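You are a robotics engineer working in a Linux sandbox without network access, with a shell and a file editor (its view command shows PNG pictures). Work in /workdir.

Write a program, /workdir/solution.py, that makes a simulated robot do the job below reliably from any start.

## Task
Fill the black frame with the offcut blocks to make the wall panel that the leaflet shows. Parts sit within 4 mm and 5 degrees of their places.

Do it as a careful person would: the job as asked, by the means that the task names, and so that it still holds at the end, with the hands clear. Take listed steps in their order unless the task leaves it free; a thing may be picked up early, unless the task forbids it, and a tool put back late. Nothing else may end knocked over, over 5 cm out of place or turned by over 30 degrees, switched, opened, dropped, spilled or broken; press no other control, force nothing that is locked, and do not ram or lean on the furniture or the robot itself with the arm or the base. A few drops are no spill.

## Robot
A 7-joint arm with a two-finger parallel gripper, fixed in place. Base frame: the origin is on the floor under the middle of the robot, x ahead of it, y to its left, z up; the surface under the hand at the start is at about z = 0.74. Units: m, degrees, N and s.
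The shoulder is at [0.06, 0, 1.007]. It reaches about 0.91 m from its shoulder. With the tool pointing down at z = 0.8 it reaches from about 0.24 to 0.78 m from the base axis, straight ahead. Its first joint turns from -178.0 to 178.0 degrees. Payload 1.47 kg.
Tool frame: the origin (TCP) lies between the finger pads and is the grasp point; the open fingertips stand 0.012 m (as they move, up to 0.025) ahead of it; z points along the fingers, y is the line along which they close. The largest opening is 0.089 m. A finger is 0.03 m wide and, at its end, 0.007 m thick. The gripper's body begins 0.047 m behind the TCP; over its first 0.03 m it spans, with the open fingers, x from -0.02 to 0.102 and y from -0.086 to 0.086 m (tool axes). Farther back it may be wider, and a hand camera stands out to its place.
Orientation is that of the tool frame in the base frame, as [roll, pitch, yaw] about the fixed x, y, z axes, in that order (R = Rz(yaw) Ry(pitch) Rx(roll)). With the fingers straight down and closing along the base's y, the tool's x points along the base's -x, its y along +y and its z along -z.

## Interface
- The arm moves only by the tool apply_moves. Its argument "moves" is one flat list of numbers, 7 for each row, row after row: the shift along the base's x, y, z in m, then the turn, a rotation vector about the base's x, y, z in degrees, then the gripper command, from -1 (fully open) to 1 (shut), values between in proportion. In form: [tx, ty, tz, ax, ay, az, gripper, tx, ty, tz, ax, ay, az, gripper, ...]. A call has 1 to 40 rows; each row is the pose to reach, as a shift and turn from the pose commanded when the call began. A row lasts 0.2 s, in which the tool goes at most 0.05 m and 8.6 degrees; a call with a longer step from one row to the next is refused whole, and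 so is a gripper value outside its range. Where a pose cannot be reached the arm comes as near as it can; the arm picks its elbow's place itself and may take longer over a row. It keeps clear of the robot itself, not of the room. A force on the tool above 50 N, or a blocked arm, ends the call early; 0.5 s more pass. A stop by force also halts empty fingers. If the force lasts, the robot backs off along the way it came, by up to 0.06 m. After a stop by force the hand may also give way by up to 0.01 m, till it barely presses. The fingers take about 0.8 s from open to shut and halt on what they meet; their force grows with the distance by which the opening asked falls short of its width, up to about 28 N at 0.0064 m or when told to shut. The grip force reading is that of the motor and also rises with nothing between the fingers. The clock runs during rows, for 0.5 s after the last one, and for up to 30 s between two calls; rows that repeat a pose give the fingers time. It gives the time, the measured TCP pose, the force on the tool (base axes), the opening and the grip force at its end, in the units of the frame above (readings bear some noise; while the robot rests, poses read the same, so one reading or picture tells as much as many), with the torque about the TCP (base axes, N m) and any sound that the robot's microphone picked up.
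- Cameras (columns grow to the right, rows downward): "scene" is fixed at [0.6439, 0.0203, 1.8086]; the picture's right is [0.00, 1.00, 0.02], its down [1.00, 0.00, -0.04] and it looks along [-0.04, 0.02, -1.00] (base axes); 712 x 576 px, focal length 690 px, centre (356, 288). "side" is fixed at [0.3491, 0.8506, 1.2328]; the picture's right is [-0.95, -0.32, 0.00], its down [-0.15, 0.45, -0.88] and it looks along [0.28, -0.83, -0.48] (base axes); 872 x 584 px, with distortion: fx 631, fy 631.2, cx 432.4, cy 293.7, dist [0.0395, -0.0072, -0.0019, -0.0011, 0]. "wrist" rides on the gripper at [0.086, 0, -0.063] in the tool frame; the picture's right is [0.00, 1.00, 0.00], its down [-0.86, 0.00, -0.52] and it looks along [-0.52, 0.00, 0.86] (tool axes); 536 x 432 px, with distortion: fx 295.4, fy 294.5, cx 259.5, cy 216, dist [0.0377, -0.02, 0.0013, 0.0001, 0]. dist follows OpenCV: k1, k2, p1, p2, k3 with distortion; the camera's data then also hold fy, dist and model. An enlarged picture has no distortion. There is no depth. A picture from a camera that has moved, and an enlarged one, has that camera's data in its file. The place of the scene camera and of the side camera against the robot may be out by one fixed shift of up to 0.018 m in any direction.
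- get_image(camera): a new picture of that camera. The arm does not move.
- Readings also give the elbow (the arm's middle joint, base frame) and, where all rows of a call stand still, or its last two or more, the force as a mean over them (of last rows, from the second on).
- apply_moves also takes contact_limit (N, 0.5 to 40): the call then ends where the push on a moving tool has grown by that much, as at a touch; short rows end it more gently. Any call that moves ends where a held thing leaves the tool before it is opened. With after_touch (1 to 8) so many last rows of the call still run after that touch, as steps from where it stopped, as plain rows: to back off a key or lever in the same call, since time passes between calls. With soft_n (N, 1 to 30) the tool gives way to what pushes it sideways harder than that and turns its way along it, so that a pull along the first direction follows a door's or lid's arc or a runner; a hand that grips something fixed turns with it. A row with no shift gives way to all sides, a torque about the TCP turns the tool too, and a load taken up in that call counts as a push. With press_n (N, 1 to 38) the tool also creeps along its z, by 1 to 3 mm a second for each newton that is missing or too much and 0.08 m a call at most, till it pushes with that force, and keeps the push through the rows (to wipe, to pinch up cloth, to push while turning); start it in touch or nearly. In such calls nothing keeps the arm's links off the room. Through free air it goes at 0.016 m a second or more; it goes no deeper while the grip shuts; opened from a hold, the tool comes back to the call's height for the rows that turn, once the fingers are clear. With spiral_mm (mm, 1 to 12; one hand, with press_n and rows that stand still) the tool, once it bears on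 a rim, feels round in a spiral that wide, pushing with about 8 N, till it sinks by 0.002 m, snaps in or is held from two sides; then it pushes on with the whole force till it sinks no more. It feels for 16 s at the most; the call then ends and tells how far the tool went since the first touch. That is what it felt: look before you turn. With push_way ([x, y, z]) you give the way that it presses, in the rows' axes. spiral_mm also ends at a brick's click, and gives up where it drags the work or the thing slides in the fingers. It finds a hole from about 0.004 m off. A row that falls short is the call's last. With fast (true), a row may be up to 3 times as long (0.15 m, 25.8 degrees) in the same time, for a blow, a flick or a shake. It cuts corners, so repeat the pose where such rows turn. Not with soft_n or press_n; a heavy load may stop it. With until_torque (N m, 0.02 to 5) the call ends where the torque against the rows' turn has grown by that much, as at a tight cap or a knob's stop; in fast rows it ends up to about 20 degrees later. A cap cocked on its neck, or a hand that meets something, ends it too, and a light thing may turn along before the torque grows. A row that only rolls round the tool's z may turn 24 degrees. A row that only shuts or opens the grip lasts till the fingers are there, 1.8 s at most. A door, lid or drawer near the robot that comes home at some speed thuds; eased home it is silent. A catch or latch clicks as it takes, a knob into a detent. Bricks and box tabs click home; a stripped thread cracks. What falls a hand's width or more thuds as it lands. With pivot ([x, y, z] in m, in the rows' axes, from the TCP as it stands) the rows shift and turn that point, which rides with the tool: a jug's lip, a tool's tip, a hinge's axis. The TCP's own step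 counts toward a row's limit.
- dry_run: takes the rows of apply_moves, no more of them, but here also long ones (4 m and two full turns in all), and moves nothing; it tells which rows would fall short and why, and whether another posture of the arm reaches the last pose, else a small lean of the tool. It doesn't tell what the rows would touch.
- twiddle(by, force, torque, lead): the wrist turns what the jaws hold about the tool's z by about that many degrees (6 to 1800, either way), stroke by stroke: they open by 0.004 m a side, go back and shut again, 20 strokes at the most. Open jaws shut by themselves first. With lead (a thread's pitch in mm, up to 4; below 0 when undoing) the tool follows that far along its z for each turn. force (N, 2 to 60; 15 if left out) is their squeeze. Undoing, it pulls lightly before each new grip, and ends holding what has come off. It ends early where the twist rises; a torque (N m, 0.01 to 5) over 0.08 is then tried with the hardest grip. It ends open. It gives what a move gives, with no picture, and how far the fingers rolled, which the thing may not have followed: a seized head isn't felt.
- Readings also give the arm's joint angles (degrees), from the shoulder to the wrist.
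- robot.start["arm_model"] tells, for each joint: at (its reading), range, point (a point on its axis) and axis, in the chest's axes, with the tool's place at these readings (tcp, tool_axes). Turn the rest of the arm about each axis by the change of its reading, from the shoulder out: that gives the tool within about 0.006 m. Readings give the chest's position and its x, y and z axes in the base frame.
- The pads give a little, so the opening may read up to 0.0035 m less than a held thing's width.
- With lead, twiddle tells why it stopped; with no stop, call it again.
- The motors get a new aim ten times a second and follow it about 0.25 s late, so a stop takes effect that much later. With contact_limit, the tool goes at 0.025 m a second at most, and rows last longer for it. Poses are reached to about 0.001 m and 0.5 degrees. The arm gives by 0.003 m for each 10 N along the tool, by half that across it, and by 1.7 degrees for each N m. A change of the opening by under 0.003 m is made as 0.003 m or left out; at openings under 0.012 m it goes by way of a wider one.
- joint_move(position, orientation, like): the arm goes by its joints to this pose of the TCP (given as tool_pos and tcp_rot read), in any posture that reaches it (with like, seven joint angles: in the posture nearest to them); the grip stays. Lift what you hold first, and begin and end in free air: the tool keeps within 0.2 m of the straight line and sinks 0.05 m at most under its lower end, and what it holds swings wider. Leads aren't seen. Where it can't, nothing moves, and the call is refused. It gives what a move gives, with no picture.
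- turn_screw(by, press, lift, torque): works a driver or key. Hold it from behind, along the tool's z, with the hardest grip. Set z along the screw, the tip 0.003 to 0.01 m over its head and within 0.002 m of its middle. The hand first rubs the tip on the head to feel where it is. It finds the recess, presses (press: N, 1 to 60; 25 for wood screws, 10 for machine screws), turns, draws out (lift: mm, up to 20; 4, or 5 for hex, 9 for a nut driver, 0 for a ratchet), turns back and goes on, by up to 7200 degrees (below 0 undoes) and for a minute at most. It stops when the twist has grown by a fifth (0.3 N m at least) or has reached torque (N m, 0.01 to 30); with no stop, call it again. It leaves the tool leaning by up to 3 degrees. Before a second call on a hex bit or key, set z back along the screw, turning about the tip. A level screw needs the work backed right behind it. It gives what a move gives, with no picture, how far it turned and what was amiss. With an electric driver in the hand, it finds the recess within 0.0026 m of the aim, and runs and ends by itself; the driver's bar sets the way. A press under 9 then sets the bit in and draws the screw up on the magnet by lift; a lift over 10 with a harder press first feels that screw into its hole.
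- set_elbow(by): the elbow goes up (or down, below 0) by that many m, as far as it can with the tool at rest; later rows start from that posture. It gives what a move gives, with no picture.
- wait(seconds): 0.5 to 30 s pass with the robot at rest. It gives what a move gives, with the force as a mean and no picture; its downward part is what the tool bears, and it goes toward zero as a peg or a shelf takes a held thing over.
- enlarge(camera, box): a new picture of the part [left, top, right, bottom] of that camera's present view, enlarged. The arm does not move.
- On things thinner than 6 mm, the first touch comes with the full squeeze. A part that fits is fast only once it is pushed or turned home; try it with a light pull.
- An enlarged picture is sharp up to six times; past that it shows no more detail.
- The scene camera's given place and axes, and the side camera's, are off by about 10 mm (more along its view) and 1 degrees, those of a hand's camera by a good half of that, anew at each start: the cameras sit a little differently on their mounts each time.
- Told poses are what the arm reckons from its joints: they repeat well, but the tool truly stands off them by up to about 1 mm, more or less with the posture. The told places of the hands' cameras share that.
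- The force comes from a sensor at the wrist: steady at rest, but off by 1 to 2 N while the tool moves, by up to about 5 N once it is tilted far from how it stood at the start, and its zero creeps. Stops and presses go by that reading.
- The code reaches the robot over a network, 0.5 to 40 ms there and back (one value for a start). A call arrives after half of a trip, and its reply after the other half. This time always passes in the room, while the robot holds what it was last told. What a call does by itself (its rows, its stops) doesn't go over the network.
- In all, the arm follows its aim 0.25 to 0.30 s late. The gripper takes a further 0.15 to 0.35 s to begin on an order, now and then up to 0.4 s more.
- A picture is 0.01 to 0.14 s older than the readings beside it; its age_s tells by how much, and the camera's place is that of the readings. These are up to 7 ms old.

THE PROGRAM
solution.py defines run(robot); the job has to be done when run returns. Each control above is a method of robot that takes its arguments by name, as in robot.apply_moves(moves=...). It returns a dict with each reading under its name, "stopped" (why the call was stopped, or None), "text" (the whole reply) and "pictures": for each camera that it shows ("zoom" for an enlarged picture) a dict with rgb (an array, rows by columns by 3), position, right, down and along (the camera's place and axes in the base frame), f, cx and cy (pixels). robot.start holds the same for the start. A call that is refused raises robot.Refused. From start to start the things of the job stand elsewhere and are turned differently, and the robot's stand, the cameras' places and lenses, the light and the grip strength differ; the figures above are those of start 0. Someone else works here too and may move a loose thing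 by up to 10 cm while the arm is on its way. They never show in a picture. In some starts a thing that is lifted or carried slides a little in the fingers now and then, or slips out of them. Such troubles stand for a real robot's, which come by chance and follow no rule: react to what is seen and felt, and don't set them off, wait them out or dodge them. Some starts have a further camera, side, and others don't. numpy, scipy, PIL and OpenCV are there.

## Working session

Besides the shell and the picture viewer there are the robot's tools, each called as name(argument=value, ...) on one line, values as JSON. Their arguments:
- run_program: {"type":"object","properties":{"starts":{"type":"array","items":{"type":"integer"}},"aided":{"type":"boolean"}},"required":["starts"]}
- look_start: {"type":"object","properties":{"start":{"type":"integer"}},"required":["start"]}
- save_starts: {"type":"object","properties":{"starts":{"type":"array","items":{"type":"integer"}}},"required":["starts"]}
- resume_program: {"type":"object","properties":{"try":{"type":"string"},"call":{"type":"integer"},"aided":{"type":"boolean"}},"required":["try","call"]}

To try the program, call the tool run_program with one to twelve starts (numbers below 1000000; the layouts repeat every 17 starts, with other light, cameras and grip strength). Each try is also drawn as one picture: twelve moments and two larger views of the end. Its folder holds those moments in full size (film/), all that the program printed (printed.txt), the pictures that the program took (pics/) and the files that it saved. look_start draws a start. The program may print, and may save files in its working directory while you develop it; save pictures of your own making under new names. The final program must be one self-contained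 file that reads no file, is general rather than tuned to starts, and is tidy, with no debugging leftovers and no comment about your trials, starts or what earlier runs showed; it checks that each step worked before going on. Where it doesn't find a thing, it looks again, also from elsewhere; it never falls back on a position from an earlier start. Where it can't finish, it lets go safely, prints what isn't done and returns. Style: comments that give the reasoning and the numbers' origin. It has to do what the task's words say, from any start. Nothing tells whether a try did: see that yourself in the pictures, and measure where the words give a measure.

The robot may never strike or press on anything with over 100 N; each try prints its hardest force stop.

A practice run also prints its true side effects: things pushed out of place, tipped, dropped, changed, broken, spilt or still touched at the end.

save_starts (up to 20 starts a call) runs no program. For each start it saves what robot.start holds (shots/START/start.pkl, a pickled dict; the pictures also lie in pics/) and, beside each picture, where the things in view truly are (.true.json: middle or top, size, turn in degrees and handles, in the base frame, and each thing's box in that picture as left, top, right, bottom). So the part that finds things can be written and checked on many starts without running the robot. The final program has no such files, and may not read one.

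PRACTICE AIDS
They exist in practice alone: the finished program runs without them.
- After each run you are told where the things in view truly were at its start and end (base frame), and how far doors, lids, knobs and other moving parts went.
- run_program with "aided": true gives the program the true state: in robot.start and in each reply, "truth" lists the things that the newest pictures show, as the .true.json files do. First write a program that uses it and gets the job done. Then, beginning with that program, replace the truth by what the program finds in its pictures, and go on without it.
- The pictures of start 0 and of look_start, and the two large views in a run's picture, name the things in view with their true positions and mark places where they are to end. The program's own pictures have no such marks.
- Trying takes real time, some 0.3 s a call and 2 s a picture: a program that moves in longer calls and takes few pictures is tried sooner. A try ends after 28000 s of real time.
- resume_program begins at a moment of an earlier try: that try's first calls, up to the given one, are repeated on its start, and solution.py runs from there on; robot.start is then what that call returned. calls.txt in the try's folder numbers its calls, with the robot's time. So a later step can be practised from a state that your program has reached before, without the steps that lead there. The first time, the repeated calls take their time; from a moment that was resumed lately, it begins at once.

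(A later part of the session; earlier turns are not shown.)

```bash
cd /workdir && cat parts/30_view* parts/40_frame* parts/42_leaflet*
```

```text
# ------------------------------------------------------------------ pictures and edges

# Tones are brightness, red against green and yellow against blue, of the logarithms of the colours:
# so contrasts are the same in sun and shade.  Hue changes only where one material ends, while
# brightness also changes at shadows and grain, so hue counts for more.
TONES = np.array([[0.15, 0.15, 0.15], [1, -1, 0], [0.5, 0.5, -1]], np.float32).T
FIXED = 1e-6   # the spread of an unknown that is not to change
INNER = 0.15   # the weight of an edge that lies inside a block's outline
MOUNT_SPREAD = (0.008, 0.008, 0.012, 0.01, 0.01, 0.01)   # m and rad, as the robot's description says


def unclipped(light):
    """The tones of a colour, with the brightness given back that the camera takes from highlights.

    Its response flattens from about 200 on: sunlit maple reads 255 where it should read 350.
    """
    level = light.mean()
    return np.log(light * (1 + max(level - 200, 0) ** 2 / 40 / level)) @ TONES


def edge_field(tones):
    """An image's edges, faint or strong alike, as complex numbers with twice the angle of their normal."""
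    slope = (cv2.Sobel(tones, cv2.CV_32F, 1, 0) + 1j * cv2.Sobel(tones, cv2.CV_32F, 0, 1)) / 8
    field = (slope ** 2).sum(axis=2)
    return field / (np.abs(field) + 0.02 ** 2)   # 0.02 a pixel is clear of the grain


def four_sides(sides):
    """The score of a rectangle from those of its sides; the weakest counts most."""
    return 0.6 * np.min(sides, axis=0) + 0.1 * np.sum(sides, axis=0)


class Mount:
    """How the hand camera truly sits, against its told place."""

    def __init__(self):
        self.error, self.T = np.zeros(6), np.eye(4)

    def correct(self, step):
        self.error = self.error + step
        self.T = nudged(np.eye(4), self.error)


def camera_pose(picture):
    axes = np.column_stack([picture["right"], picture["down"], picture["along"]])
    return pose(picture["position"], Rotation.from_matrix(axes).as_matrix())


class Camera:
    """The hand camera.  The fixed cameras are too far off, and too badly placed, for this work."""

    def __init__(self, robot, arm):
        picture = robot.start["pictures"]["wrist"]
        self.robot, self.arm, self.mount = robot, arm, Mount()
        self.size = np.array(picture["rgb"].shape[1::-1])
        self.on_tool = np.linalg.inv(arm.T) @ camera_pose(picture)

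    def take(self, held=None, low=0, high=np.inf):
        """A view, or its part between two corners.  Enlarged pictures come free of distortion."""
        box = [int(x) for corner in (low, high) for x in np.clip(corner, 0, self.size)]
        picture = self.robot.enlarge(camera="wrist", box=box)["pictures"]["zoom"]
        return View(picture, self.mount, self.arm.T, self.arm.width, held)

    def aimed(self, eye, target):
        """The tool pose that looks from the eye at the target, which then stands clear above the fingers."""
        along = unit(np.subtract(target, eye))
        right = unit(np.cross(UP, along))
        axes = np.column_stack([right, np.cross(along, right), along]) @ turn((-np.radians(6), 0, 0))
        return pose(eye, axes) @ np.linalg.inv(self.on_tool)


class View:
    """One picture of the hand camera, free of distortion, with the place it was taken from."""

    def __init__(self, picture, mount, tool, opening, held=None):
        self.rgb, self.mount, self.tool = picture["rgb"], mount, tool
        self.told, self.f = camera_pose(picture), picture["f"]
        self.middle = np.array([picture["cx"], picture["cy"]]) - 0.5   # OpenCV counts from a pixel's middle
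        self.fingers = [box.carried_by(tool) for box in finger_boxes(opening)]
        self.held = [] if held is None else [held.carried_by(tool)]
        self.light = self.rgb.astype(np.float32) + 12   # the offset keeps the grain of dark parts small
        self.tones = np.log(self.light) @ TONES
        self.free = self.clear()

    @property
    def camera(self):
        return self.told @ self.mount.T

    @property
    def eye(self):
        return self.camera[:3, 3]

    def project(self, points):
        local = to_local(self.camera, points)
        return (local[..., :2] / np.maximum(local[..., 2:], 1e-3) * self.f + self.middle).astype(np.float32)

    def sees(self, point):
        column, row = self.project(point)
        return 0 <= row < self.free.shape[0] and 0 <= column < self.free.shape[1] and self.free[int(row), int(column)] > 0

    def sample(self, image, points):
        """Values of an image of this view at points in space; zero outside it."""
        pixels = self.project(points)
        flat = pixels.reshape(-1, 2)
        flat = np.pad(flat, ((0, -len(flat) % 1024 or 1024), (0, 0))).reshape(-1, 1024, 2)   # remap wants an image
        values = cv2.remap(image, flat, None, cv2.INTER_LINEAR).reshape((-1,) + image.shape[2:])
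        return values[:pixels.size // 2].reshape(pixels.shape[:-1] + image.shape[2:])

    def clear(self, also=()):
        """Image that is 1 where neither the fingers nor the given boxes are in the way."""
        mask = np.zeros(self.rgb.shape[:2], np.float32)
        mask[3:-3, 3:-3] = 1
        for box in self.fingers + list(also):
            corners = Box(box.T, box.size + 0.006).corners()
            if to_local(self.camera, corners)[:, 2].min() > 0:
                cv2.fillConvexPoly(mask, cv2.convexHull(self.project(corners).clip(-3e4, 3e4).astype(np.int32)), 0)
        return mask


class Ground:
    """A level grid over a part of the table, to lay the views over each other as seen from above."""

    def __init__(self, low, high, step):
        self.low, self.step = np.array(low[:2], float), step
        self.x, self.y = np.meshgrid(*(np.arange(a, b, step) for a, b in zip(low[:2], high[:2])))

    def points(self, z):
        return np.dstack([self.x, self.y, np.full_like(self.x, z)])

    def layers(self, views, z, known=()):
        """For each view its tones on the level z, and where it shows them clear of known things."""
        points = self.points(z)
        for view in views:
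            seen = view.sample(view.clear([*view.held, *known]), points) > 0.99
            if seen.any():
                pixel = (view.eye[2] - z) / view.f
                yield view.sample(cv2.GaussianBlur(view.tones, (0, 0), 0.5 * self.step / pixel), points), seen

    def edges(self, views, z, known=()):
        """Edges that lie on the level z.  Others fall on a different spot in each view, and fade in the mean."""
        total, count = np.zeros(self.x.shape, np.complex64), np.zeros(self.x.shape, np.float32)
        for tones, seen in self.layers(views, z, known):
            seen = ndimage.binary_erosion(seen, iterations=2)
            total += seen * edge_field(tones)
            count += seen
        return total / (count + 0.3)

    def rectangles(self, field, sizes, least, turns=45):
        """Where rectangles of these sizes have edges on all four sides: (score, size, xy, yaw)."""
        rows, columns = field.shape
        side = int(np.hypot(rows, columns)) + 2
        best = np.zeros((len(sizes), rows, columns), np.float32)
        yaws = np.zeros_like(best)
        for yaw in np.arange(turns) * np.pi / turns:
            to_turned = cv2.getRotationMatrix2D((columns / 2, rows / 2), np.degrees(yaw), 1)
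            to_turned[:, 2] += (side - columns) / 2, (side - rows) / 2
            ends = cv2.warpAffine((field * np.exp(-2j * yaw)).real.astype(np.float32), to_turned, (side, side))
            for k, size in enumerate(sizes):
                length, width = np.array(size) / self.step
                along = cv2.blur(-ends, (int(length * 0.45) * 2 + 1, 1))
                across = cv2.blur(ends, (1, int(width * 0.4) * 2 + 1))
                sides = [np.roll(along, s * round(width / 2), 0) for s in (-1, 1)]
                sides += [np.roll(across, s * round(length / 2), 1) for s in (-1, 1)]
                score = cv2.warpAffine(four_sides(sides), to_turned, (columns, rows),
                                       flags=cv2.INTER_LINEAR | cv2.WARP_INVERSE_MAP)
                yaws[k][score > best[k]] = yaw
                best[k] = np.maximum(best[k], score)
        peaks = (best > least) & (best == ndimage.maximum_filter(best, (1, 9, 9)))
        found = [(best[k, i, j], sizes[k], self.low + np.array([j, i]) * self.step, yaws[k, i, j])
                 for k, i, j in np.argwhere(peaks)]
        return sorted(found, key=lambda item: -item[0])


def box_edges(box, eye, bevel, spacing=0.008):
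    """Sample points on the edges of a bevelled box that can be seen from the eye.

    Gives points, directions and weights in the base frame.  The outline weighs most; of the edges
    inside it, each of the bevel's two borders may or may not show, depending on the light.
    """
    half, seen_from = box.size / 2, to_local(box.T, eye)
    points, ways, weights = [], [], []
    for k in range(3):
        i, j = (k + 1) % 3, (k + 2) % 3
        count = max(1, int((box.size[k] - 0.005) / spacing))
        spots = (np.arange(count) - (count - 1) / 2) * (box.size[k] - 0.005) / count
        for si, sj in itertools.product((-1, 1), repeat=2):
            over_i, over_j = si * seen_from[i] - half[i], sj * seen_from[j] - half[j]
            slope_shows = over_i + over_j + bevel > 0
            for face_shows, inset in ((over_i > 0, (0, bevel)), (over_j > 0, (bevel, 0))):
                if face_shows or slope_shows:
                    p = np.zeros((count, 3))
                    p[:, k], p[:, i], p[:, j] = spots, si * (half[i] - inset[0]), sj * (half[j] - inset[1])
                    points.append(p)
                    ways.append(np.tile(box.T[:3, k], (count, 1)))
                    weights.append(np.full(count, 1.0 if face_shows != slope_shows else INNER))
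    return to_world(box.T, np.vstack(points)), np.vstack(ways), np.concatenate(weights)


def rectangle(T, half, spacing):
    """Sample points round a rectangle in a pose's xy plane, with the directions along it and out of it."""
    points, ways, outward = [], [], []
    for axis, side in itertools.product((0, 1), (-1, 1)):
        way, out, count = T[:3, 1 - axis], side * T[:3, axis], int(2 * half[1 - axis] / spacing)
        spots = ((np.arange(count) + 0.5) / count * 2 - 1) * (half[1 - axis] - 0.002)
        points += list(T[:3, 3] + out * half[axis] + way * spots[:, None])
        ways += [way] * count
        outward += [out] * count
    return np.array(points), np.array(ways), np.array(outward)


class Edges:
    """Where the picture shows the expected edges: how far each lies off, along its normal, in m."""

    def __init__(self, view, box, samples, reach, others=(), outward=None):
        """With outward, an edge counts only as far as the tones change that way on leaving the box."""
        eye, (points, ways, weights) = view.eye, samples
        keep = view.sample(view.free, points) > 0.99
        for other in others:
            if keep.any() and other.may_hide(eye, box):
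                keep &= ~other.hides(eye, points, 0.001)
        self.view, self.points, ways, self.prior = view, points[keep], ways[keep], weights[keep]
        normals = unit(np.cross(self.points - eye, ways))
        self.normals = normals * np.sign(np.sum(normals * (self.points - box.centre), axis=1))[:, None]
        pixel = np.linalg.norm(self.points - eye, axis=1) / view.f
        self.noise = np.hypot(0.0002, 0.4 * pixel)   # 0.2 mm for the told pose and the model's shape
        self.offset = self.strength = np.zeros(len(self.points))
        if not keep.any():
            return
        span = max(1.3 * reach, 3 * np.median(pixel))
        across = np.linspace(-span, span, 41)
        strips = (self.points[:, None, None] + self.normals[:, None, None] * across[:, None, None]
                  + ways[:, None, None] * np.linspace(-0.003, 0.003, 7)[:, None])
        pixels = view.project(strips).clip(0, np.array(view.rgb.shape[1::-1], np.float32) - 1)
        profiles = cv2.remap(view.light, pixels.reshape(len(pixels), -1, 2), None, cv2.INTER_LINEAR)
        profiles = profiles.reshape(len(pixels), 41, 7, 3).mean(axis=2)
        # Divided, not logged: a logarithm would draw a blurred edge toward its darker side.
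        profiles = profiles / profiles.mean(axis=1, keepdims=True) @ TONES
        blur = max(1.5, 0.8 * np.median(pixel) / (span / 20))
        slope = ndimage.gaussian_filter1d(profiles, blur, axis=1, order=1, mode="nearest")
        slope = np.linalg.norm(slope, axis=2) if outward is None else np.maximum(slope @ outward, 0)
        slope *= 2.5 * np.hypot(blur, np.median(pixel) / (span / 20))   # now about the height of the step
        before, at, after = slope[:, :-2], slope[:, 1:-1], slope[:, 2:]
        merit = np.sqrt(at) * ((at >= before) & (at > after)) * np.exp(-0.5 * (across[1:-1] / reach) ** 2)
        pick = np.arange(len(merit)), merit.argmax(axis=1)
        before, at, after = before[pick], at[pick], after[pick]
        between = 0.5 * (before - after) / np.minimum(before - 2 * at + after, -1e-9)
        self.offset = across[1:-1][pick[1]] + between.clip(-0.5, 0.5) * span / 20
        self.strength = (merit[pick] > 0) * at ** 2 / (at ** 2 + 0.05 ** 2)   # a step of 0.05 is a faint edge

    def by_motion(self, T):
        """How each edge shifts when a thing at T moves along and about its own axes."""
        normals = self.normals @ T[:3, :3]
        return np.hstack([normals, np.cross(to_local(T, self.points), normals)])

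    def hits(self, tolerance):
        """How well each expected edge is borne out, from 0 to 1."""
        return self.strength * np.exp(-0.5 * (self.offset / np.hypot(tolerance, self.noise)) ** 2)


def robust_step(edges, jacobians, reach, spread, now):
    """The change of the unknowns that lays most edges on their places.

    The unknowns stand at 'now' and are expected within 'spread' of zero.  Edges that
    disagree with the rest (shadows, neighbours, grain) lose their weight round by round.
    """
    J = np.vstack(jacobians)
    offset, noise = (np.concatenate([getattr(e, name) for e in edges]) for name in ("offset", "noise"))
    noise = np.hypot(noise, reach / 4)
    base = np.concatenate([e.prior * e.strength for e in edges]) / noise ** 2 / 4   # neighbours err alike
    stiffness = 1 / np.asarray(spread, float) ** 2
    weight = base
    for _ in range(6):
        information = J.T @ (J * weight[:, None]) + np.diag(stiffness)
        step = np.linalg.solve(information, J.T @ (weight * offset) - stiffness * now)
        weight = base / (1 + ((offset - J @ step) / noise) ** 2) ** 2
    return step, np.sqrt(np.diag(np.linalg.inv(information)))


def agreement(edges, tolerance):
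    """The share of the expected edges that the pictures show; low as well where few are in sight."""
    return sum(e.prior @ e.hits(tolerance) for e in edges) / max(sum(e.prior.sum() for e in edges), 10)


def fit(views, things, spreads, reaches, others=(), calibrate=False):
    """Lay things on their edges in the views, looking less far for the edges round by round.

    Each thing has seven unknowns: three shifts, three turns and one measure of its size; its
    spread tells how far each may be off.  With calibrate, the camera's mount is found along with
    them.  Gives the things, and how sure each of their unknowns is.
    """
    mount, count = views[0].mount, len(things)
    spread = np.concatenate([*spreads, MOUNT_SPREAD if calibrate else [FIXED] * 6])
    total = np.r_[np.zeros(7 * count), mount.error * calibrate]
    for reach in reaches:
        edges, jacobians = [], []
        for k, thing in enumerate(things):
            for e in thing.edges(views, reach, [*others, *things[:k], *things[k + 1:]]):
                J = np.zeros((len(e.points), len(total)))
                J[:, 7 * k:7 * k + 7] = np.c_[e.by_motion(thing.T), thing.by_size(e)]
                J[:, -6:] = -e.by_motion(e.view.camera)
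                edges.append(e)
                jacobians.append(J)
        step, doubt = robust_step(edges, jacobians, reach, spread, total)
        total += step
        things = [thing.changed(step[7 * k:7 * k + 7]) for k, thing in enumerate(things)]
        mount.correct(step[-6:] * calibrate)
    return things, doubt[:-6].reshape(count, 7)


# ------------------------------------------------------------------ the frame

TO_GREEN = np.array([0.1, -1.0, -0.2])   # how the tones change from the black frame to the green mat
TO_WHITE = np.array([1.0, 0.0, 0.0])


def row_middle(row):
    return ((ROW_COUNT - 1) / 2 - row) * PITCH


class Frame(Box):
    """The black frame, without its hanger.  Its size is its outline as the pictures show it."""

    LYING = (0.02, 0.02, FIXED, FIXED, FIXED, 0.1, FIXED)
    NUDGED = (0.001, 0.002, 0.001, FIXED, FIXED, 0.01, FIXED)   # the arm's told pose is good to 1 mm
    SHADED = LYING[:6] + (0.001,)   # the shade at its foot may make it look a little larger

    def edges(self, views, reach, others):
        return self.outline(views, reach, others) + self.feet(views, reach, others)

    def outline(self, views, reach, others):
        """The outer edges against the mat, which show from afar."""
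        found = []
        for view in views:
            points, ways, weights = box_edges(self, view.eye, 0.0005, 0.010)
            keep = (weights == 1) & (np.abs(to_local(self.T, points)[:, 0]) > 0.025)   # clear of the hanger
            samples = points[keep], ways[keep], weights[keep]
            found.append(Edges(view, self, samples, reach, [*others, *view.held], TO_GREEN))
        return found

    def feet(self, views, reach, others):
        """Where the dark faces of ribs and rim meet the lighter floor, which shows only from close by."""
        found, floor = [], FRAME_SIZE[2] / 2 - DEPTH
        for view, row in itertools.product([v for v in views if v.eye[2] < TABLE + 0.23], range(ROW_COUNT)):
            channel = Box(nudged(self.T, (0, row_middle(row), floor, 0, 0, 0)), (INSIDE[0], CHANNEL, 0))
            points, ways, outward = rectangle(channel.T, channel.size / 2 - 0.0005, 0.012)   # the shade reaches 0.5 mm out
            keep = np.sum(outward * (points - view.eye), axis=1) > 0.03   # enough of the face shows
            for other in near(channel, others):
                keep &= other.distance(points) > 0.002
            samples = points[keep], ways[keep], np.ones(keep.sum())
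            found.append(Edges(view, channel, samples, reach, [*others, *view.held], -TO_WHITE))
        return found

    def by_size(self, edges):
        outer = np.any(np.abs(to_local(self.T, edges.points)[:, :2]) > INSIDE / 2 + 0.005, axis=1)
        return np.abs(edges.normals @ self.T[:3, :2]).sum(axis=1) * outer

    def changed(self, step):
        return Frame(nudged(self.T, step[:6]), self.size + np.array([2, 2, 0]) * step[6])


def search_frame(views, low, high, others=()):
    """The frame within an area, either way round, or None."""
    ground = Ground(low, high, 0.004)
    field = ground.edges(views, TABLE + MAT + FRAME_SIZE[2] * 0.75)
    best, least = None, 0.25
    for _, _, xy, yaw in ground.rectangles(field, [FRAME_SIZE[:2]], 0.1, turns=120)[:6]:
        frame = Frame(level_pose((*xy, TABLE + MAT + FRAME_SIZE[2] / 2), yaw), FRAME_SIZE)
        (frame,), _ = fit(views, [frame], [Frame.LYING], (0.010, 0.007, 0.005, 0.003), others)
        share = agreement(frame.outline(views, 0.006, others), 0.004)   # lenient: the mount may be unknown yet
        if share > least:
            best, least = frame, share
    return best


def hanger_side(views, frame):
    """Above zero where the brass hanger is on the frame's +y side, below zero on its -y side."""
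    spots = np.array([(x, 0.111 + y, -0.006) for x in (-0.010, -0.007, 0.007, 0.010) for y in (0.006, 0.009, 0.012)])
    yellow = []
    for side in (1, -1):
        values = []
        for view in views:
            tab, beside = (to_world(frame.T, (spots + (dx, 0, 0)) * (1, side, 1)) for dx in (0, 0.04))
            if view.sample(view.clear(view.held), np.vstack([tab, beside])).min() > 0.99:
                values.append(np.median(view.sample(view.tones, tab) - view.sample(view.tones, beside), axis=0)[1:].sum())
        yellow.append(np.median(values) if values else 0.0)
    return yellow[0] - yellow[1]


def find_mat(views, frame):
    """The mat: the smallest rectangle round the green area that the frame lies on."""
    ground = Ground(frame.centre - 0.6, frame.centre + 0.6, 0.004)
    layers = np.ma.array([np.ma.array(tones @ TO_GREEN, mask=~seen) for tones, seen in ground.layers(views, TABLE + MAT)])
    green = np.ma.median(layers, axis=0).filled(-1)
    away = frame.distance(ground.points(frame.centre[2]))
    black, round_it = np.median(green[away < 0]), np.percentile(green[(away > 0) & (away < 0.05)], 75)
    mask = green > black + 0.45 * (round_it - black)
    labels = ndimage.label(mask | (away < 0.02))[0]
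    mask = ndimage.binary_opening(mask & (labels == labels[away < 0][0]), iterations=2)
    xy, size, angle = cv2.minAreaRect(np.c_[ground.x[mask], ground.y[mask]].astype(np.float32))
    return Box(level_pose((*xy, TABLE + MAT / 2), np.radians(angle)), (*np.add(size, ground.step), MAT))


# ------------------------------------------------------------------ the leaflet

# Measured on the leaflet, from the middle of its drawing, x to the right and y up.
DRAWING = np.array([0.362, 0.258])            # outside of the black border
DRAWN_UNIT, DRAWN_PITCH = 0.0284, 0.0486
BOARD = box_between((-0.195, -0.145, -0.25), (0.237, 0.170, 0.006))   # 6 mm to spare, and its stand behind
WORD_END = 0.219                              # in the margin, THIN ends at 0.215 and THICK at 0.223


class Piece:
    """One block of the leaflet: its place, and the real block that is to fill it."""

    def __init__(self, row, first, units, thin, colour):
        self.row, self.first, self.thin, self.colour = row, first, thin, colour
        self.length, self.block = units * UNIT, None
        self.size = self.length, WIDTH, THIN if thin else THICK
        self.x = (first + units / 2 - ROW_UNITS / 2) * UNIT      # in the frame's axes
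        self.y = row_middle(row)

    def __str__(self):
        kind = "thin" if self.thin else "thick"
        return f"the {kind} {self.length * 1000:.0f} mm block of row {self.row + 1}, {self.first * UNIT * 1000:.0f} mm from the left"


def dark_quadrilaterals(view):
    """Outlines that may be the drawing's black border, clockwise, the largest first."""
    bright = cv2.GaussianBlur(view.rgb.max(axis=2).astype(np.float32), (0, 0), 0.7)
    found = []
    for share in (0.35, 0.5, 0.65):
        dark = (bright < share * ndimage.maximum_filter(bright, 15)).astype(np.uint8)
        for contour in cv2.findContours(dark, cv2.RETR_LIST, cv2.CHAIN_APPROX_NONE)[0]:
            area = cv2.contourArea(contour)
            if area > 0.02 * dark.size:
                corners = cv2.approxPolyDP(cv2.convexHull(contour), 0.1 * np.sqrt(area), True)
                if len(corners) == 4 and abs(cv2.contourArea(corners) / area - 1) < 0.1:
                    found.append(corners[:, 0].astype(np.float32))
    return sorted(found, key=cv2.contourArea, reverse=True)


def fit_drawing(view, T):
    """Lay the drawing on the outside of its border: its pose, and the share of the border that shows."""
    for reach in (0.008, 0.005, 0.003, 0.002, 0.002):
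        points, ways, _ = rectangle(T, DRAWING / 2, 0.012)
        edges = Edges(view, Box(T, (*DRAWING, 0)), (points, ways, np.ones(len(points))), reach, outward=TO_WHITE)
        T = nudged(T, robust_step([edges], [edges.by_motion(T)], reach, [0.05] * 3 + [0.2] * 3, 0)[0])
    return T, edges.hits(0.001).sum() / len(points)


def find_drawing(view):
    """The pose of the drawing, upright and on a board that stands on the table, or None."""
    lens = np.array([[view.f, 0, view.middle[0]], [0, view.f, view.middle[1]], [0, 0, 1]])
    model = np.array([(-1, 1, 0), (1, 1, 0), (1, -1, 0), (-1, -1, 0)]) * (*DRAWING, 0) / 2
    for corners in dark_quadrilaterals(view):
        solved = [cv2.solvePnP(model, np.roll(corners, k, axis=0), lens, None)[1:] for k in range(4)]
        T = max((view.camera @ pose(t.ravel(), turn(r.ravel())) for r, t in solved), key=lambda T: T[2, 1])
        T, share = fit_drawing(view, T)
        if share > 0.7 and abs(to_world(T, (0, -DRAWING[1] / 2, 0))[2] - TABLE) < 0.035:
            return T
    return None


def read_drawing(view, T):
    """The pieces that the drawing shows, or none where it does not read as whole rows of blocks."""
    def tones(x, y):
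        points = to_world(T, np.dstack(np.meshgrid(x, y, 0)))
        return view.sample(view.tones, points) if view.sample(view.free, points).min() > 0.99 else None

    pieces = []
    for row in range(ROW_COUNT):
        y = ((ROW_COUNT - 1) / 2 - row) * DRAWN_PITCH
        # Along the row at 20 samples a unit, above and below the printed length.
        x = (np.arange(20 * ROW_UNITS + 1) / 20 - ROW_UNITS / 2) * DRAWN_UNIT
        strip = tones(x, y + np.array([-17, -15, -13, -11, 11, 13, 15, 17]) / 1000)
        x = np.arange(0.187, 0.228, 0.0005)
        word = tones(x, y + np.linspace(-0.004, 0.004, 9))
        if strip is None or word is None:
            return []
        ink = word[..., 0].mean(axis=0)
        ink = (ink.max() - ink) / max(np.ptp(ink), 1e-6)
        thin = x[ink > 0.4].max() < WORD_END if (ink > 0.4).any() else True
        strip = strip.mean(axis=0)
        change = np.linalg.norm(strip[3:] - strip[:-3], axis=1)
        joints = [k for k in range(1, ROW_UNITS) if change[20 * k - 5:20 * k + 3].max() > 0.12]
        for first, last in zip([0] + joints, joints + [ROW_UNITS]):
            colour = np.median(strip[20 * first + 5:20 * last - 4], axis=0)
            pieces.append(Piece(row, first, last - first, thin, colour))
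    return pieces if all(np.isclose(piece.length, LENGTHS).any() for piece in pieces) else []
```

```bash
cd /workdir && cat parts/45_blocks* parts/50_grasp*
```

```text
# ------------------------------------------------------------------ the blocks

COARSE = (0.005, 0.004, 0.003, 0.002, 0.0015, 0.001)   # how far the rounds of a fit look for edges


class Block(Box):
    """A wooden block: x along its length, z up through its thickness."""

    FLAT = (0.01, 0.01, FIXED, FIXED, FIXED, 0.15, 0.001)     # it lies on a known level
    LOOSE = (0.01, 0.01, 0.006, 0.2, 0.2, 0.15, 0.0007)
    TOLERANCE = 0.0008                                        # of an edge that counts as seen

    @property
    def thin(self):
        return self.size[2] < (THIN + THICK) / 2

    @property
    def flat(self):
        return tilt_of(self.T) < 0.002

    def edges(self, views, reach, others):
        return [Edges(view, self, box_edges(self, view.eye, BEVEL), reach, [*others, *view.held])
                for view in showing(views, self) or views[:1]]

    def by_size(self, edges):
        return edges.normals @ self.T[:3, 2] * (to_local(self.T, edges.points)[:, 2] > 0)

    def changed(self, step):
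        """Its underside stays put when its thickness changes."""
        nominal = THIN if self.thin else THICK
        growth = np.clip(self.size[2] + step[6], nominal - 0.001, nominal + 0.001) - self.size[2]
        return type(self)(nudged(self.T, step[:6] + (0, 0, growth / 2, 0, 0, 0)), self.size + UP * growth)

    def rating(self, views, others):
        """How well the views bear the block out, from 0 to 1; its worst side counts for much."""
        edges = self.edges(views, 2 * self.TOLERANCE, others)
        local = np.vstack([to_local(self.T, e.points) for e in edges]) / self.size * 2
        prior, hits = (np.concatenate(x) for x in zip(*((e.prior, e.hits(self.TOLERANCE)) for e in edges)))
        sides = [sign * local[:, axis] > 0.9 for axis in (0, 1) for sign in (-1, 1)]
        shares = [(prior[side] @ hits[side] + 0.3) / (prior[side].sum() + 0.6) for side in sides]
        return (0.6 * np.mean(shares) + 0.4 * min(shares)) * min(1.0, prior.sum() / 10)

    def refit(self, views, others, reaches=COARSE):
        """The block laid on the views, and its rating."""
        (block,), _ = fit(views, [self], [self.FLAT if self.flat else self.LOOSE], reaches, others)
        return block, block.rating(views, others)


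def between_pads(block):
    """A block in the tool's axes as the closing pads leave it: centred, and square to them."""
    across = block.T[:3, np.abs(block.T[1, :3]).argmax()]
    square = turn(np.cross(across * np.sign(across[1]), (0, 1, 0)))
    return Block(pose(block.centre * (1, 0, 1), square @ block.T[:3, :3]), block.size)


class Seated(Block):
    """A block in its channel.  Ribs and neighbours hide its sides, so only its top face counts."""

    FLAT = (0.003, 0.0007, FIXED, FIXED, FIXED, 0.01, 0.0003)
    TOLERANCE = 0.001

    def edges(self, views, reach, others):
        """The lower border of the top's bevel: there the wood ends, seen from above."""
        points, ways, _ = rectangle(nudged(self.T, (0, 0, self.size[2] / 2 - BEVEL, 0, 0, 0)), self.size / 2, 0.008)
        weights, at_end = np.ones(len(points)), np.abs(ways @ self.T[:3, 1]) > 0.5
        for other in near(self, others):   # a joint shows three lines, and is easily misread
            weights[at_end & (other.distance(points) < 0.004)] = 0.3
        others = [Box(other.T, other.size - 0.005) for other in others]   # so that they do not hide the joints
        return [Edges(view, self, (points, ways, weights), reach, [*others, *view.held])
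                for view in showing(views, self) or views[:1]]


def lying(xy, yaw, level, length, thickness, kind=Block):
    return kind(level_pose((*xy, level + thickness / 2), yaw), (length, WIDTH, thickness))


def showing(views, box):
    """The nearest views that have the middle of a box in sight; far and grazing ones add little."""
    return sorted((view for view in views if view.sees(box.centre)), key=lambda v: math.dist(v.eye, box.centre))[:6]


def near(box, others, within=0.0):
    return [other for other in others if math.dist(other.centre, box.centre) < other.radius + box.radius + within]


def top_of(box):
    return box.corners()[:, 2].max()


def top_faces(views, area, tops, least, known=()):
    """Spots that look like the top face of a further block, the best first: (xy, yaw, height, length)."""
    ground = Ground(*area, 0.002)
    sizes = [(length - BEVEL, WIDTH - BEVEL) for length in LENGTHS]
    spots = [(score, xy, yaw, top, size[0] + BEVEL) for top in tops
             for score, size, xy, yaw in ground.rectangles(ground.edges(views, top, known), sizes, least)]
    return [spot[1:] for spot in sorted(spots, key=lambda spot: -spot[0])]


def likeliest(views, poses, size):
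    """Of many poses of a block, those whose top face has most edges round it in the views, the best first."""
    faces, ways, _ = rectangle(pose(UP * size[2] / 2), size / 2, 0.008)
    sides = [np.isclose(faces[:, axis], sign * size[axis] / 2) for axis in (0, 1) for sign in (-1, 1)]
    points, ahead = (np.einsum("nij,pj->npi", poses[:, :3, :3], p) + poses[:, None, :3, 3] for p in (faces, faces + ways / 1000))
    total, count = 0.0, 0.3
    for view in views:
        field, free = edge_field(cv2.GaussianBlur(view.tones, (0, 0), 1.2)), view.sample(view.free, points)
        way = (view.project(ahead) - view.project(points)) @ (1, 1j)
        found = view.sample(np.dstack([field.real, field.imag]), points) @ (1, 1j)
        total, count = total - free * (found * np.exp(-2j * np.angle(way))).real, count + free
    return poses[np.argsort(-four_sides([(total / count)[:, side].mean(axis=1) for side in sides]))]


class Scene:
    """The things that blocks lie on or beside."""

    def __init__(self, mat, frame, board):
        self.table = box_between((0.1, -1, TABLE - 0.1), (1.2, 1, TABLE))
        self.mat, self.frame, self.board = mat, frame, board

    @property
    def floor(self):
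        """The frame without its rim and ribs."""
        return Box(nudged(self.frame.T, (0, 0, -DEPTH / 2, 0, 0, 0)), FRAME_SIZE - UP * DEPTH)

    @property
    def area(self):
        """The low and high corner of the mat with the strip of table round it."""
        corners = self.mat.corners()
        return corners.min(axis=0) - 0.13, corners.max(axis=0) + 0.13

    def clearance(self, block, others):
        """How far a block is from what could bear it; below zero where it would be sunk into something."""
        least = min(block.gap(thing) for thing in [self.table, self.mat, self.floor, self.board] + others)
        return least if least < 0 else max(0, min(least, block.gap(self.frame)))

    def flat_guesses(self, xy, yaw, top, length, others):
        """Ways for a block to lie flat with its top face at a spot."""
        for thickness, thing in itertools.product((THIN, THICK), [self.table, self.mat, self.floor, self.frame] + others):
            level = top_of(thing)
            if abs(level + thickness - top) < 0.008 and thing.distance((*xy, level)) < 0.004:
                block = lying(xy, yaw, level, length, thickness)
                if self.clearance(block, others) > -0.003:
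                    yield block

    def resting_poses(self, xy, size, others):
        """All poses, on a coarse grid, in which a block would rest near a spot, however it leans."""
        ground = Ground(xy - 0.1, xy + 0.1, 0.002)
        levels = np.arange(TABLE, TABLE + 0.08, 0.002)
        heights = np.full(ground.x.shape, TABLE)
        for thing, z in itertools.product([self.mat, self.frame] + others, levels):
            heights[(thing.distance(ground.points(z - 0.001)) < 0) & (heights < z)] = z
        leans = [np.eye(3)] + [turn(np.radians(angle) * np.array([np.cos(way), np.sin(way), 0]))
                               for angle in (7, 14, 21, 30, 40) for way in np.arange(12) * np.pi / 6]
        turned = np.array([pose(rotation=lean @ turn(UP * yaw)) for lean in leans for yaw in np.arange(0, np.pi, 0.01 / size[0])])
        under = np.array(list(itertools.product(np.linspace(-0.5, 0.5, 9), np.linspace(-0.5, 0.5, 5), [-0.5]))) * size
        under = np.einsum("nij,pj->npi", turned[:, :3, :3], under)
        found = []
        for shift in itertools.product(np.arange(-4, 5) * 0.004, repeat=2):
            cells = ((under[..., :2] + xy + shift - ground.low) / ground.step).round().astype(int)
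            lift = heights[cells[..., 1], cells[..., 0]] - under[..., 2]
            # It rests where the points that touch lie all round its middle, within the grid's error.
            touch = lift > lift.max(axis=1, keepdims=True) - 0.05 * size[0]
            rests = np.all([(touch & (under @ way > -0.004)).any(axis=1) for way in CORNERS[::2] * (0.7, 0.7, 0)], axis=0)
            poses = turned[rests]
            poses[:, :2, 3], poses[:, 2, 3] = xy + shift, lift[rests].max(axis=1)
            found.append(poses)
        return np.concatenate(found)

    def free_guesses(self, views, xy, size, others):
        """The few most likely ways, each unlike the others, for a block to rest near a spot."""
        views = showing(views, Box(pose((*xy, TABLE + THICK)), size))[:4]
        poses = likeliest(views, self.resting_poses(xy, size, others), size)
        guesses = [Block(T, size) for T in poses[poses[:, 2, 2] > 0.999][:1]]   # the best flat one in any case
        for block in (Block(T, size) for T in poses[:200]):
            if len(guesses) < 4 and all(other.distance(block.corners()).max() > 0.004 for other in guesses):
                guesses.append(block)
        return guesses

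    def best_fit(self, views, guesses, others):
        """The guess that fits the views best and rests on something, with its rating."""
        fits = [guess.refit(views, others) for guess in guesses]
        fits = [(block, rating - 0.04 * (not block.flat))   # a leaning block has more freedom, and must do better
                for block, rating in fits if abs(self.clearance(block, others)) < 0.004]
        return max(fits, key=lambda pair: pair[1], default=(None, 0.0))

    def search(self, views, known, wanted):
        """Further blocks of the wanted sizes: first those that plainly lie flat, then the rest at greater cost."""
        tops = TABLE + THIN + 0.013 * np.arange(6 if known else 3)   # a dropped block may lie on others
        found, unsure, wanted, tried = [], [], list(wanted), []

        def accept(block):
            size = next((size for size in wanted if np.allclose(size, block.size, atol=0.005)), None)
            if size and is_clear([block], known + found, -0.003):
                wanted.remove(size)
                found.append(block)

        for thorough, least, sure in ((False, 0.3, 0.7), (True, 0.1, 0.6)):
            for xy, yaw, top, length in top_faces(views, self.area, tops, least, known + found) if wanted else ():
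                core = lying(xy, yaw, top - 0.008, length, 0.004)
                others = near(core, known + found, 0.08)
                if not wanted or len(showing(views, core)) < 2 or not is_clear([core], others + [self.board, self.floor], -0.003):
                    continue
                if not thorough:
                    guesses = self.flat_guesses(xy, yaw, top, length, others)
                elif len(tried) < 20 and all(math.dist(xy, other) > 0.015 for other in tried):
                    guesses = [guess for size in sorted(set(wanted)) for guess in self.free_guesses(views, xy, np.array(size), others)]
                    tried.append(xy)
                else:
                    continue
                block, rating = self.best_fit(views, guesses, others)
                note("spot", len(tried), xy, rating) if thorough else None
                if rating > sure:
                    accept(block)
                elif rating > 0.4:   # a grey block in the shade may show little more
                    unsure.append((block, rating))
        for block, _ in sorted(unsure, key=lambda pair: -pair[1]):
            accept(block)
        return found

    def colour(self, views, block, blocks):
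        """The tones of a block's top face against those of the nearest bare mat, which shares its light."""
        grid = np.array(list(itertools.product(np.linspace(-0.4, 0.4, 7), np.linspace(-0.35, 0.35, 5), [0.5])))
        face = to_world(block.T, grid * block.size)
        bare = Ground(block.centre - 0.2, block.centre + 0.2, 0.008).points(TABLE + MAT).reshape(-1, 3)
        bare = bare[np.all(np.abs(to_local(self.mat.T, bare)[:, :2]) < self.mat.size[:2] / 2 - 0.008, axis=1)]
        things = near(block, blocks, 0.2) + [self.frame]
        bare = bare[np.min([thing.distance(bare) for thing in things], axis=0) > 0.014]
        bare = bare[np.argsort(block.distance(bare))[:60]]
        found = []
        for view in showing(views, block):
            top, mat = (points[view.sample(view.free, points) > 0.99] for points in (face, bare))
            if len(top) > 10 and len(mat) > 10:
                top, mat = (unclipped(np.median(view.sample(view.light, points), axis=0)) for points in (top, mat))
                found.append(top - mat * (0.7, 1, 1))   # the mat's brightness is unsure, for the blocks' shadows
        if not found:
            return np.full(3, np.nan)
        # Sheen adds white in some views, so the hue is taken from the two that show it deepest.
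        deepest = sorted(found, key=lambda tones: -tones[1:].sum())[:2]
        return np.r_[np.median(found, axis=0)[0], np.mean(deepest, axis=0)[1:]]


# ------------------------------------------------------------------ grasps

PLAY = 0.007      # of each open finger; the gaps between the laid-out blocks are some 30 mm
HOVER = 0.055     # the hand looks at a block from this far back before it goes down

# Height of the fingertips over a block's underside.  Once the block sits in its channel, they must
# clear the rim, and for a thick block the thin rows beside it.
THIN_HOLD, THICK_HOLD = DEPTH + 0.0015, THIN + 0.0035


class Grasp:
    """A way to hold a block.  Only a plain one, square across its middle, suits the frame."""

    def __init__(self, block, quarter, pitch=0.0, roll=0.0, along=0.0, play=PLAY):
        self.width = block.size[1 - quarter % 2]
        self.opening = self.width + 2 * play
        self.plain = not (quarter % 2 or pitch or roll or along)
        self.cost = 0.3 * (quarter % 2) + abs(pitch) + 4 * abs(roll) + 12 * abs(along) + 80 * (PLAY - play)
        if self.plain:
            height = THIN_HOLD if block.thin else THICK_HOLD
        else:   # deeper, as far as the lowest corner of a leaning finger allows
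            height = max(block.size[2] - 0.02, 0.004) + FINGER / 2 * abs(np.sin(pitch))
        tips = level_pose((0, 0, height - block.size[2] / 2), quarter * np.pi / 2) @ tool_down((along, 0, 0), 0)
        tips = tips @ pose(rotation=turn((0, pitch, 0)) @ turn((roll, 0, 0)))
        self.on_block = backed_off(tips, tip_length(self.width))


def grasps(block):
    """Ways to hold a block, the plainest first.  Leaning the hand adds reach, or gets it past things."""
    found = []
    for quarter in range(4):
        if block.size[1 - quarter % 2] + 2 * PLAY < WIDEST:
            spare = block.size[quarter % 2] / 2 - 0.02
            alongs = (0, -spare / 2, spare / 2, -spare, spare) if spare > 0.01 else (0,)
            found += [Grasp(block, quarter, pitch, roll, along, play) for along in alongs for play in (PLAY, 0.004)
                      for pitch in np.radians(np.arange(-50, 51, 10)) for roll in np.radians((0, -7, 7, -14, 14))]
    return sorted(found, key=lambda grasp: grasp.cost)


def is_clear(boxes, things, margin):
    return all(box.gap(thing) > margin for box in boxes for thing in near(box, things, margin))
```

```bash
cd /workdir && sed -n 1,320p parts/60_job*
```

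```text
# ------------------------------------------------------------------ the job

PATIENCE = 7   # rounds in a row that may pass without a further block laid


class Trouble(Exception):
    """Something is not as it was last seen, or a step did not work."""


class Job:
    def __init__(self, robot):
        self.arm = Arm(robot)
        self.camera = Camera(robot, self.arm)
        self.scene = self.drawing = None
        self.pieces, self.strays = [], []   # strays are blocks that the leaflet has no place for
        self.held = self.grasp = None       # the block in the hand, in the tool's axes, and its grasp
        self.off_centre = []                # how far to one side the held blocks have looked
        self.views = []                     # of the last survey
        self.tint = None                    # colours of the blocks less those of the leaflet
        self.calibrated = False

    def blocks(self, but=None):
        return [piece.block for piece in self.pieces if piece.block and piece is not but] + self.strays

    # ---- moving

    def hand(self, T, opening):
        return [box.carried_by(T) for box in finger_boxes(opening) + HAND_BODY + ([self.held] if self.held else [])]

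    def can_pass(self, T):
        """Whether the arm reaches a pose in free air, with the hand clear of the leaflet."""
        boards = [self.scene.board] if self.scene else []
        return is_clear(self.hand(T, max(self.arm.opening, self.arm.width)), boards, 0.008) and self.arm.reaches(T)

    def can_work(self, T, opening, others, margin=0.0008):
        """Whether the hand fits at a pose down among the things; the margin is that of the fingers."""
        scene = self.scene
        things = [scene.table, scene.mat, scene.frame, scene.board] + others
        fingers, body = ([box.carried_by(T) for box in part] for part in (finger_boxes(opening), HAND_BODY))
        return is_clear(fingers, things, margin) and is_clear(body, things, 0.005) and self.arm.reaches(T)

    def raised(self, T):
        """The pose, lifted where need be till the hand and its load pass 15 mm over everything.

        No higher than that, so that a block that slips out does not fall far.
        """
        safe = max([TABLE + MAT + THICK] + [top_of(block) for block in self.blocks()]) + 0.015
        boxes = self.hand(T, min(self.arm.opening, self.arm.width))
        return shifted(T, UP * max(0.0, safe - min(box.corners()[:, 2].min() for box in boxes)))

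    def travel(self, goal):
        """Lift the hand clear and take it to a pose over the things, round the leaflet if need be."""
        start, goal = self.raised(self.arm.aim), self.raised(goal)
        middle = (start[:3, 3] + goal[:3, 3]) / 2
        twists = [twist_and_lean(T)[0] for T in (start, goal)]
        routes = [[goal]]
        for radius, twist in itertools.product((0.55, 0.45, 0.35), (np.mean(twists), *twists)):
            place = np.r_[unit(middle[:2]) * radius, middle[2]]
            routes.append([tool_down(place, azimuth(place) + twist), goal])
        for route in routes:
            path = [self.raised(T) for A, B in zip([start] + route, route) for T in path_between(A, B, 0.03)]
            if all(self.can_pass(T) for T in path[1::2]):
                break
        else:
            raise Trouble("there is no free way for the hand")
        if not self.arm.follow(path_between(self.arm.aim, start, 0.015) + path + [goal]):
            raise Trouble(f"the arm stopped on its way ({self.arm.stopped})")

    def within_reach(self, T):
        """A pose for looking, drawn in toward the middle of the arm's reach till it can be taken."""
        for _ in range(30):
            if self.can_pass(T):
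                break
            T = shifted(T, 0.02 * unit(np.array([0.45, 0, T[2, 3]]) - T[:3, 3]))
        return T

    def look_from(self, T):
        self.travel(self.within_reach(T))
        return self.camera.take(self.held)

    def straighten_up(self):
        """Bring the elbow back up where it has wandered; that swings the hand, so do it high up."""
        if abs(self.arm.joints[2]) > np.radians(35):
            place = np.r_[unit(self.arm.T[:2, 3]) * 0.45, 1.05]
            self.travel(tool_down(place, azimuth(place) + twist_and_lean(self.arm.aim)[0]))
            self.arm.unwind(self.arm.aim)

    # ---- looking

    def look_round(self):
        """Find the frame, the mat and the leaflet, and read the leaflet."""
        self.arm.unwind(tool_down((0.45, 0, 1.1), np.pi / 2))
        views = []
        for x, z in ((0.55, 1.17), (0.45, 1.2), (0.65, 1.12)):
            views += [self.look_from(tool_down((x, side * y, z), side * np.pi / 2))
                      for side, y in ((1, -0.1), (1, 0.2), (-1, 0.1), (-1, -0.2))]
            frame = search_frame(views, (0.2, -0.6), (1.0, 0.6))
            if frame:
                break
        else:
            raise Trouble("the frame is not to be seen")
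        mat = find_mat(views, frame)
        self.read_leaflet(mat)
        self.scene = Scene(mat, frame, self.board())

    def board(self):
        """The leaflet's board; it is known against the camera, so its place gains by the calibration."""
        view, T = self.drawing
        return BOARD.carried_by(view.camera @ T)

    def read_leaflet(self, mat):
        """The leaflet stands behind the mat.  Look at it from either side, and farther round if need be."""
        for shift, side in itertools.product((0, 0.2, -0.2, 0.4, -0.4), (-1, 1)):
            target = mat.centre + (0.27, shift, 0.12)
            self.straighten_up()
            view = self.look_from(self.camera.aimed(target + (-0.36, side * 0.22, 0.36), target))
            T = find_drawing(view)
            if T is not None:
                outline = view.project(to_world(T, CORNERS * (0.25, 0.16, 0) + (0.02, 0, 0)))
                close = self.camera.take(None, outline.min(axis=0), outline.max(axis=0))
                T, _ = fit_drawing(close, T)
                self.pieces, self.drawing = read_drawing(close, T), (close, np.linalg.inv(close.camera) @ T)
                if self.pieces:
                    return
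        raise Trouble("the leaflet cannot be read")

    def along_mat(self, x, y, z, heading):
        """A tool pose over the mat: y runs along its length, and the heading counts from its depth."""
        mat = self.scene.mat
        T = level_pose(mat.centre, wrap(yaw_of(mat.T), np.pi / 2))
        return T @ tool_down((x, y, z), heading)

    def sweep(self, variant):
        """Views of the whole mat, out and back with the camera turned, so that it sees all from two sides."""
        self.straighten_up()
        self.arm.set_opening(WIDEST)
        half, views = self.scene.mat.size.max() / 2, []
        shift, height = ((0.0, 0.28), (0.05, 0.22), (-0.05, 0.25))[variant % 3]
        for side, x in ((-1, 0.07), (1, -0.04)):
            for y in np.linspace(half - 0.03, 0.10 - half, 7):
                views.append(self.look_from(self.along_mat(x + shift, side * y, height, side * np.pi / 2)))
        return views

    def calibrate(self, views):
        """Find how the camera truly sits, from the frame and the plainest blocks seen from many places."""
        scene = self.scene
        views = views + [self.look_from(self.along_mat(x, y, 0.12, np.radians(heading))) for x, y, heading in
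                         ((-0.02, -0.17, 90), (0.03, -0.2, 0), (0.03, 0.2, 0), (-0.02, 0.17, -90))]
        (frame,), _ = fit(views, [scene.frame], [Frame.LYING], (0.012, 0.008) + COARSE, calibrate=True)
        blocks = []
        for xy, yaw, top, length in top_faces(views[:-4], scene.area, TABLE + MAT + np.array([THIN, THICK]), 0.7):
            block = lying(xy, yaw, TABLE + MAT, length, top - TABLE - MAT)
            if block.gap(scene.mat) < 0.001 and is_clear([block], blocks + [frame, scene.board], 0):
                blocks.append(block)
        things, _ = fit(views, [frame] + blocks, [Frame.SHADED] + [Block.FLAT] * len(blocks), COARSE, calibrate=True)
        frame, side = things[0], hanger_side(views, things[0])
        if abs(side) < 0.2:
            raise Trouble("the frame's hanger is not to be seen")
        scene.frame = frame if side > 0 else Frame(nudged(frame.T, (0, 0, 0, 0, 0, np.pi)), frame.size)
        scene.mat, scene.board, self.calibrated = find_mat(views[:-4], frame), self.board(), True

    def move_frame(self, frame):
        """Take a new place of the frame, and of the blocks that lie in it."""
        change = frame.T @ np.linalg.inv(self.scene.frame.T)
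        for piece in self.pieces:
            if self.is_done(piece):
                piece.block = piece.block.carried_by(change)
        self.scene.frame = frame

    def refind_frame(self, views):
        old, loose = self.scene.frame, [p.block for p in self.pieces if p.block and not self.is_done(p)]
        frame = search_frame(views, old.centre - 0.33, old.centre + 0.33, loose + [self.scene.board])
        if frame is None:
            raise Trouble("the frame is not to be seen")
        yaw = yaw_of(old.T) + wrap(yaw_of(frame.T) - yaw_of(old.T), np.pi)
        self.move_frame(Frame(level_pose(frame.centre, yaw), old.size))
        self.move_frame(fit(views, [self.scene.frame], [Frame.LYING], COARSE[2:], self.blocks())[0][0])

    def seated(self, piece, x, y, thickness):
        """The piece's block on the frame's floor, at a place in the frame's axes."""
        frame = self.scene.frame.T
        return lying(to_world(frame, (x, y, 0))[:2], yaw_of(frame), top_of(self.scene.floor), piece.length, thickness, Seated)

    def confirm(self, piece, views):
        """The piece's block where it was last seen, or else in its place in the frame; or None."""
        guesses = [(self.seated(piece, piece.x, piece.y, piece.size[2]), 0.52)]
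        if piece.block:
            guesses.insert(0, (piece.block, 0.4 if self.is_done(piece) else 0.45))
        for guess, least in guesses:
            others = self.blocks(but=piece)
            block, rating = guess.refit(views, others, COARSE[2:])
            note("known", str(piece), least, rating, block, guess) if (rating < 0.55) == (guess is piece.block) else None
            if rating > least and is_clear([block], others, -0.003):
                return block
        return None

    def take_stock(self, views):
        """Check the known blocks against the views, and search for the rest."""
        self.strays = []
        for piece in self.pieces:
            piece.block = self.confirm(piece, views)
        blocks = self.blocks()
        blocks += self.scene.search(views, blocks, [piece.size for piece in self.pieces if piece.block is None])
        if not blocks:
            raise Trouble("no block is to be seen")
        self.share_out(blocks, views)

    def share_out(self, blocks, views):
        """Give each piece the block of its size whose colour suits it best."""
        colours = np.array([self.scene.colour(views, block, blocks) for block in blocks])
        printed = 0.85 * np.array([piece.colour for piece in self.pieces])   # the print is a little bolder
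        tint = np.nanmean(colours, axis=0) - printed.mean(axis=0) if self.tint is None else self.tint
        apart = np.nan_to_num(np.linalg.norm(colours - tint - printed[:, None], axis=2), nan=1.0)
        if self.tint is not None:   # the light differs from place to place, so a known block keeps its piece
            apart /= 1 + np.array([[block is piece.block for block in blocks] for piece in self.pieces])
        misfit = np.array([[np.abs(block.size - piece.size).max() > 0.005 for block in blocks] for piece in self.pieces])
        cost = np.minimum(apart + misfit, 0.4)   # a block's own colour lies within about 0.2 of the print
        pairs = {i: j for i, j in zip(*optimize.linear_sum_assignment(cost ** 2)) if cost[i, j] < 0.4}
        note("colours", np.array([apart[i, j] for i, j in pairs.items()]))
        for i, piece in enumerate(self.pieces):
            piece.block = blocks[pairs[i]] if i in pairs else None
            if self.is_done(piece):
                piece.block = Seated(piece.block.T, piece.block.size)
        self.strays = [block for j, block in enumerate(blocks) if j not in pairs.values() and block.rating(views, []) > 0.6]
        if len(pairs) == len(self.pieces) and self.tint is None:
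            self.tint = np.mean([colours[j] - printed[i] for i, j in pairs.items()], axis=0)

    def survey(self, variant):
        """See afresh where everything lies."""
        if not self.pieces:
            self.look_round()
        self.views = self.sweep(variant)
        self.refind_frame(self.views)
        if not self.calibrated:
            self.calibrate(self.views)
        self.take_stock(self.views)
        note("stock", self)

    def is_done(self, piece):
        """Whether its block lies on the floor of its channel, near its place.

        One that is 2.5 mm to the side would ride on a rib.  Along the row 5 mm will do: the
        blocks that follow push it home, and a full row leaves each only 1 mm either way.
        """
        if piece.block is None or not piece.block.flat:
            return False
        T = np.linalg.inv(self.scene.frame.T) @ piece.block.T
        return (abs(T[0, 3] - piece.x) < 0.005 and abs(T[1, 3] - piece.y) < 0.0025
                and abs(wrap(yaw_of(T), np.pi)) < np.radians(4) and abs(piece.block.gap(self.scene.floor)) < 0.001)

    # ---- picking up

    def is_free(self, block, grasp, others):
        """Whether the hand can get at a block in this way, lift it, and set it down flat elsewhere."""
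        T = block.T @ grasp.on_block
        level = Box(nudged(block.T, (0, 0, -block.size[2], 0, 0, 0)), (0.5, 0.5, block.size[2]))
        return (self.can_work(T, grasp.opening, others + [level]) and self.can_work(T, grasp.width, others + [level])
                and self.can_work(backed_off(T, HOVER / 2), grasp.opening, others)
                and self.can_pass(self.raised(backed_off(T, HOVER))) and self.can_pass(shifted(T, UP * 0.06)))

    def choose_grasp(self, block, others, heading=0.0, plain=False):
        """The plainest grasp that is free, or None; of the two ways round, the one that turns the hand less."""
        def turning(grasp):
            return grasp.cost + 0.01 * abs(twist_and_lean(block.T @ grasp.on_block)[0] - heading)

        ways = sorted([Grasp(block, 0), Grasp(block, 2)] if plain else grasps(block), key=turning)
        return next((grasp for grasp in ways if self.is_free(block, grasp, others)), None)

    def approach(self, piece, heading):
        """Bring the open hand over the piece's block and measure it from there; gives the grasp."""
        others = self.blocks(but=piece)
        for _ in range(3):
            grasp = self.choose_grasp(piece.block, others, heading)
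            if grasp is None:
                break
            self.arm.opening = grasp.opening
            self.travel(backed_off(piece.block.T @ grasp.on_block, HOVER))
            view = self.camera.take()
            # One view tells little of how a block leans, so those of the survey help with that.
            block, _ = piece.block.refit([view] if piece.block.flat else [view] + self.views, others)
            note("look", block.rating([view], others), block, piece.block)
            if block.rating([view], others) < 0.5:
                piece.block = None
                raise Trouble(f"{piece} is no longer where it was")
            piece.block = block
            if self.is_free(block, grasp, others):
                return grasp
        raise Trouble(f"there is no way to take hold of {piece}")

    def pick(self, piece, heading):
        """Take the piece's block from where it lies."""
        arm, grasp = self.arm, self.approach(piece, heading)
        T = piece.block.T @ grasp.on_block
        arm.move(backed_off(T, (arm.T[2, 3] - T[2, 3]) / -T[2, 2]))
        if not arm.feel(T):
            raise Trouble(f"the fingers met something on the way down to {piece}")
        arm.set_opening(grasp.width - 0.012)   # well short of its width, for the full force
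        if not -0.005 < arm.width - grasp.width < 0.002:
            raise Trouble(f"the fingers did not close on {piece}")
        self.held, self.grasp = between_pads(piece.block.carried_by(np.linalg.inv(arm.T))), grasp
        piece.block = None
        note("held", arm.width, grasp.cost, self.held)

    def holding(self):
        """Empty fingers close 12 mm further, and the pads give by 3.5 mm at the most."""
        return self.held is not None and self.arm.width > self.grasp.width - 0.006

    # ---- setting down

    def see_held(self, view):
        """Measure how the block sits in the fingers; False where the view does not show that."""
        if not self.holding():
            raise Trouble("a block slipped from the fingers")
        # It can slide along the pads, most likely downward, and swing a little between them.
        across = np.abs(self.held.T[1, :3])
        spread = np.r_[0.005 - 0.0035 * across, FIXED + 0.03 * across, FIXED]
        view.held, block, rating = [], self.held.carried_by(view.tool), 0.0
        # The farther guesses are for a block that was moved just before the fingers closed on it.
```

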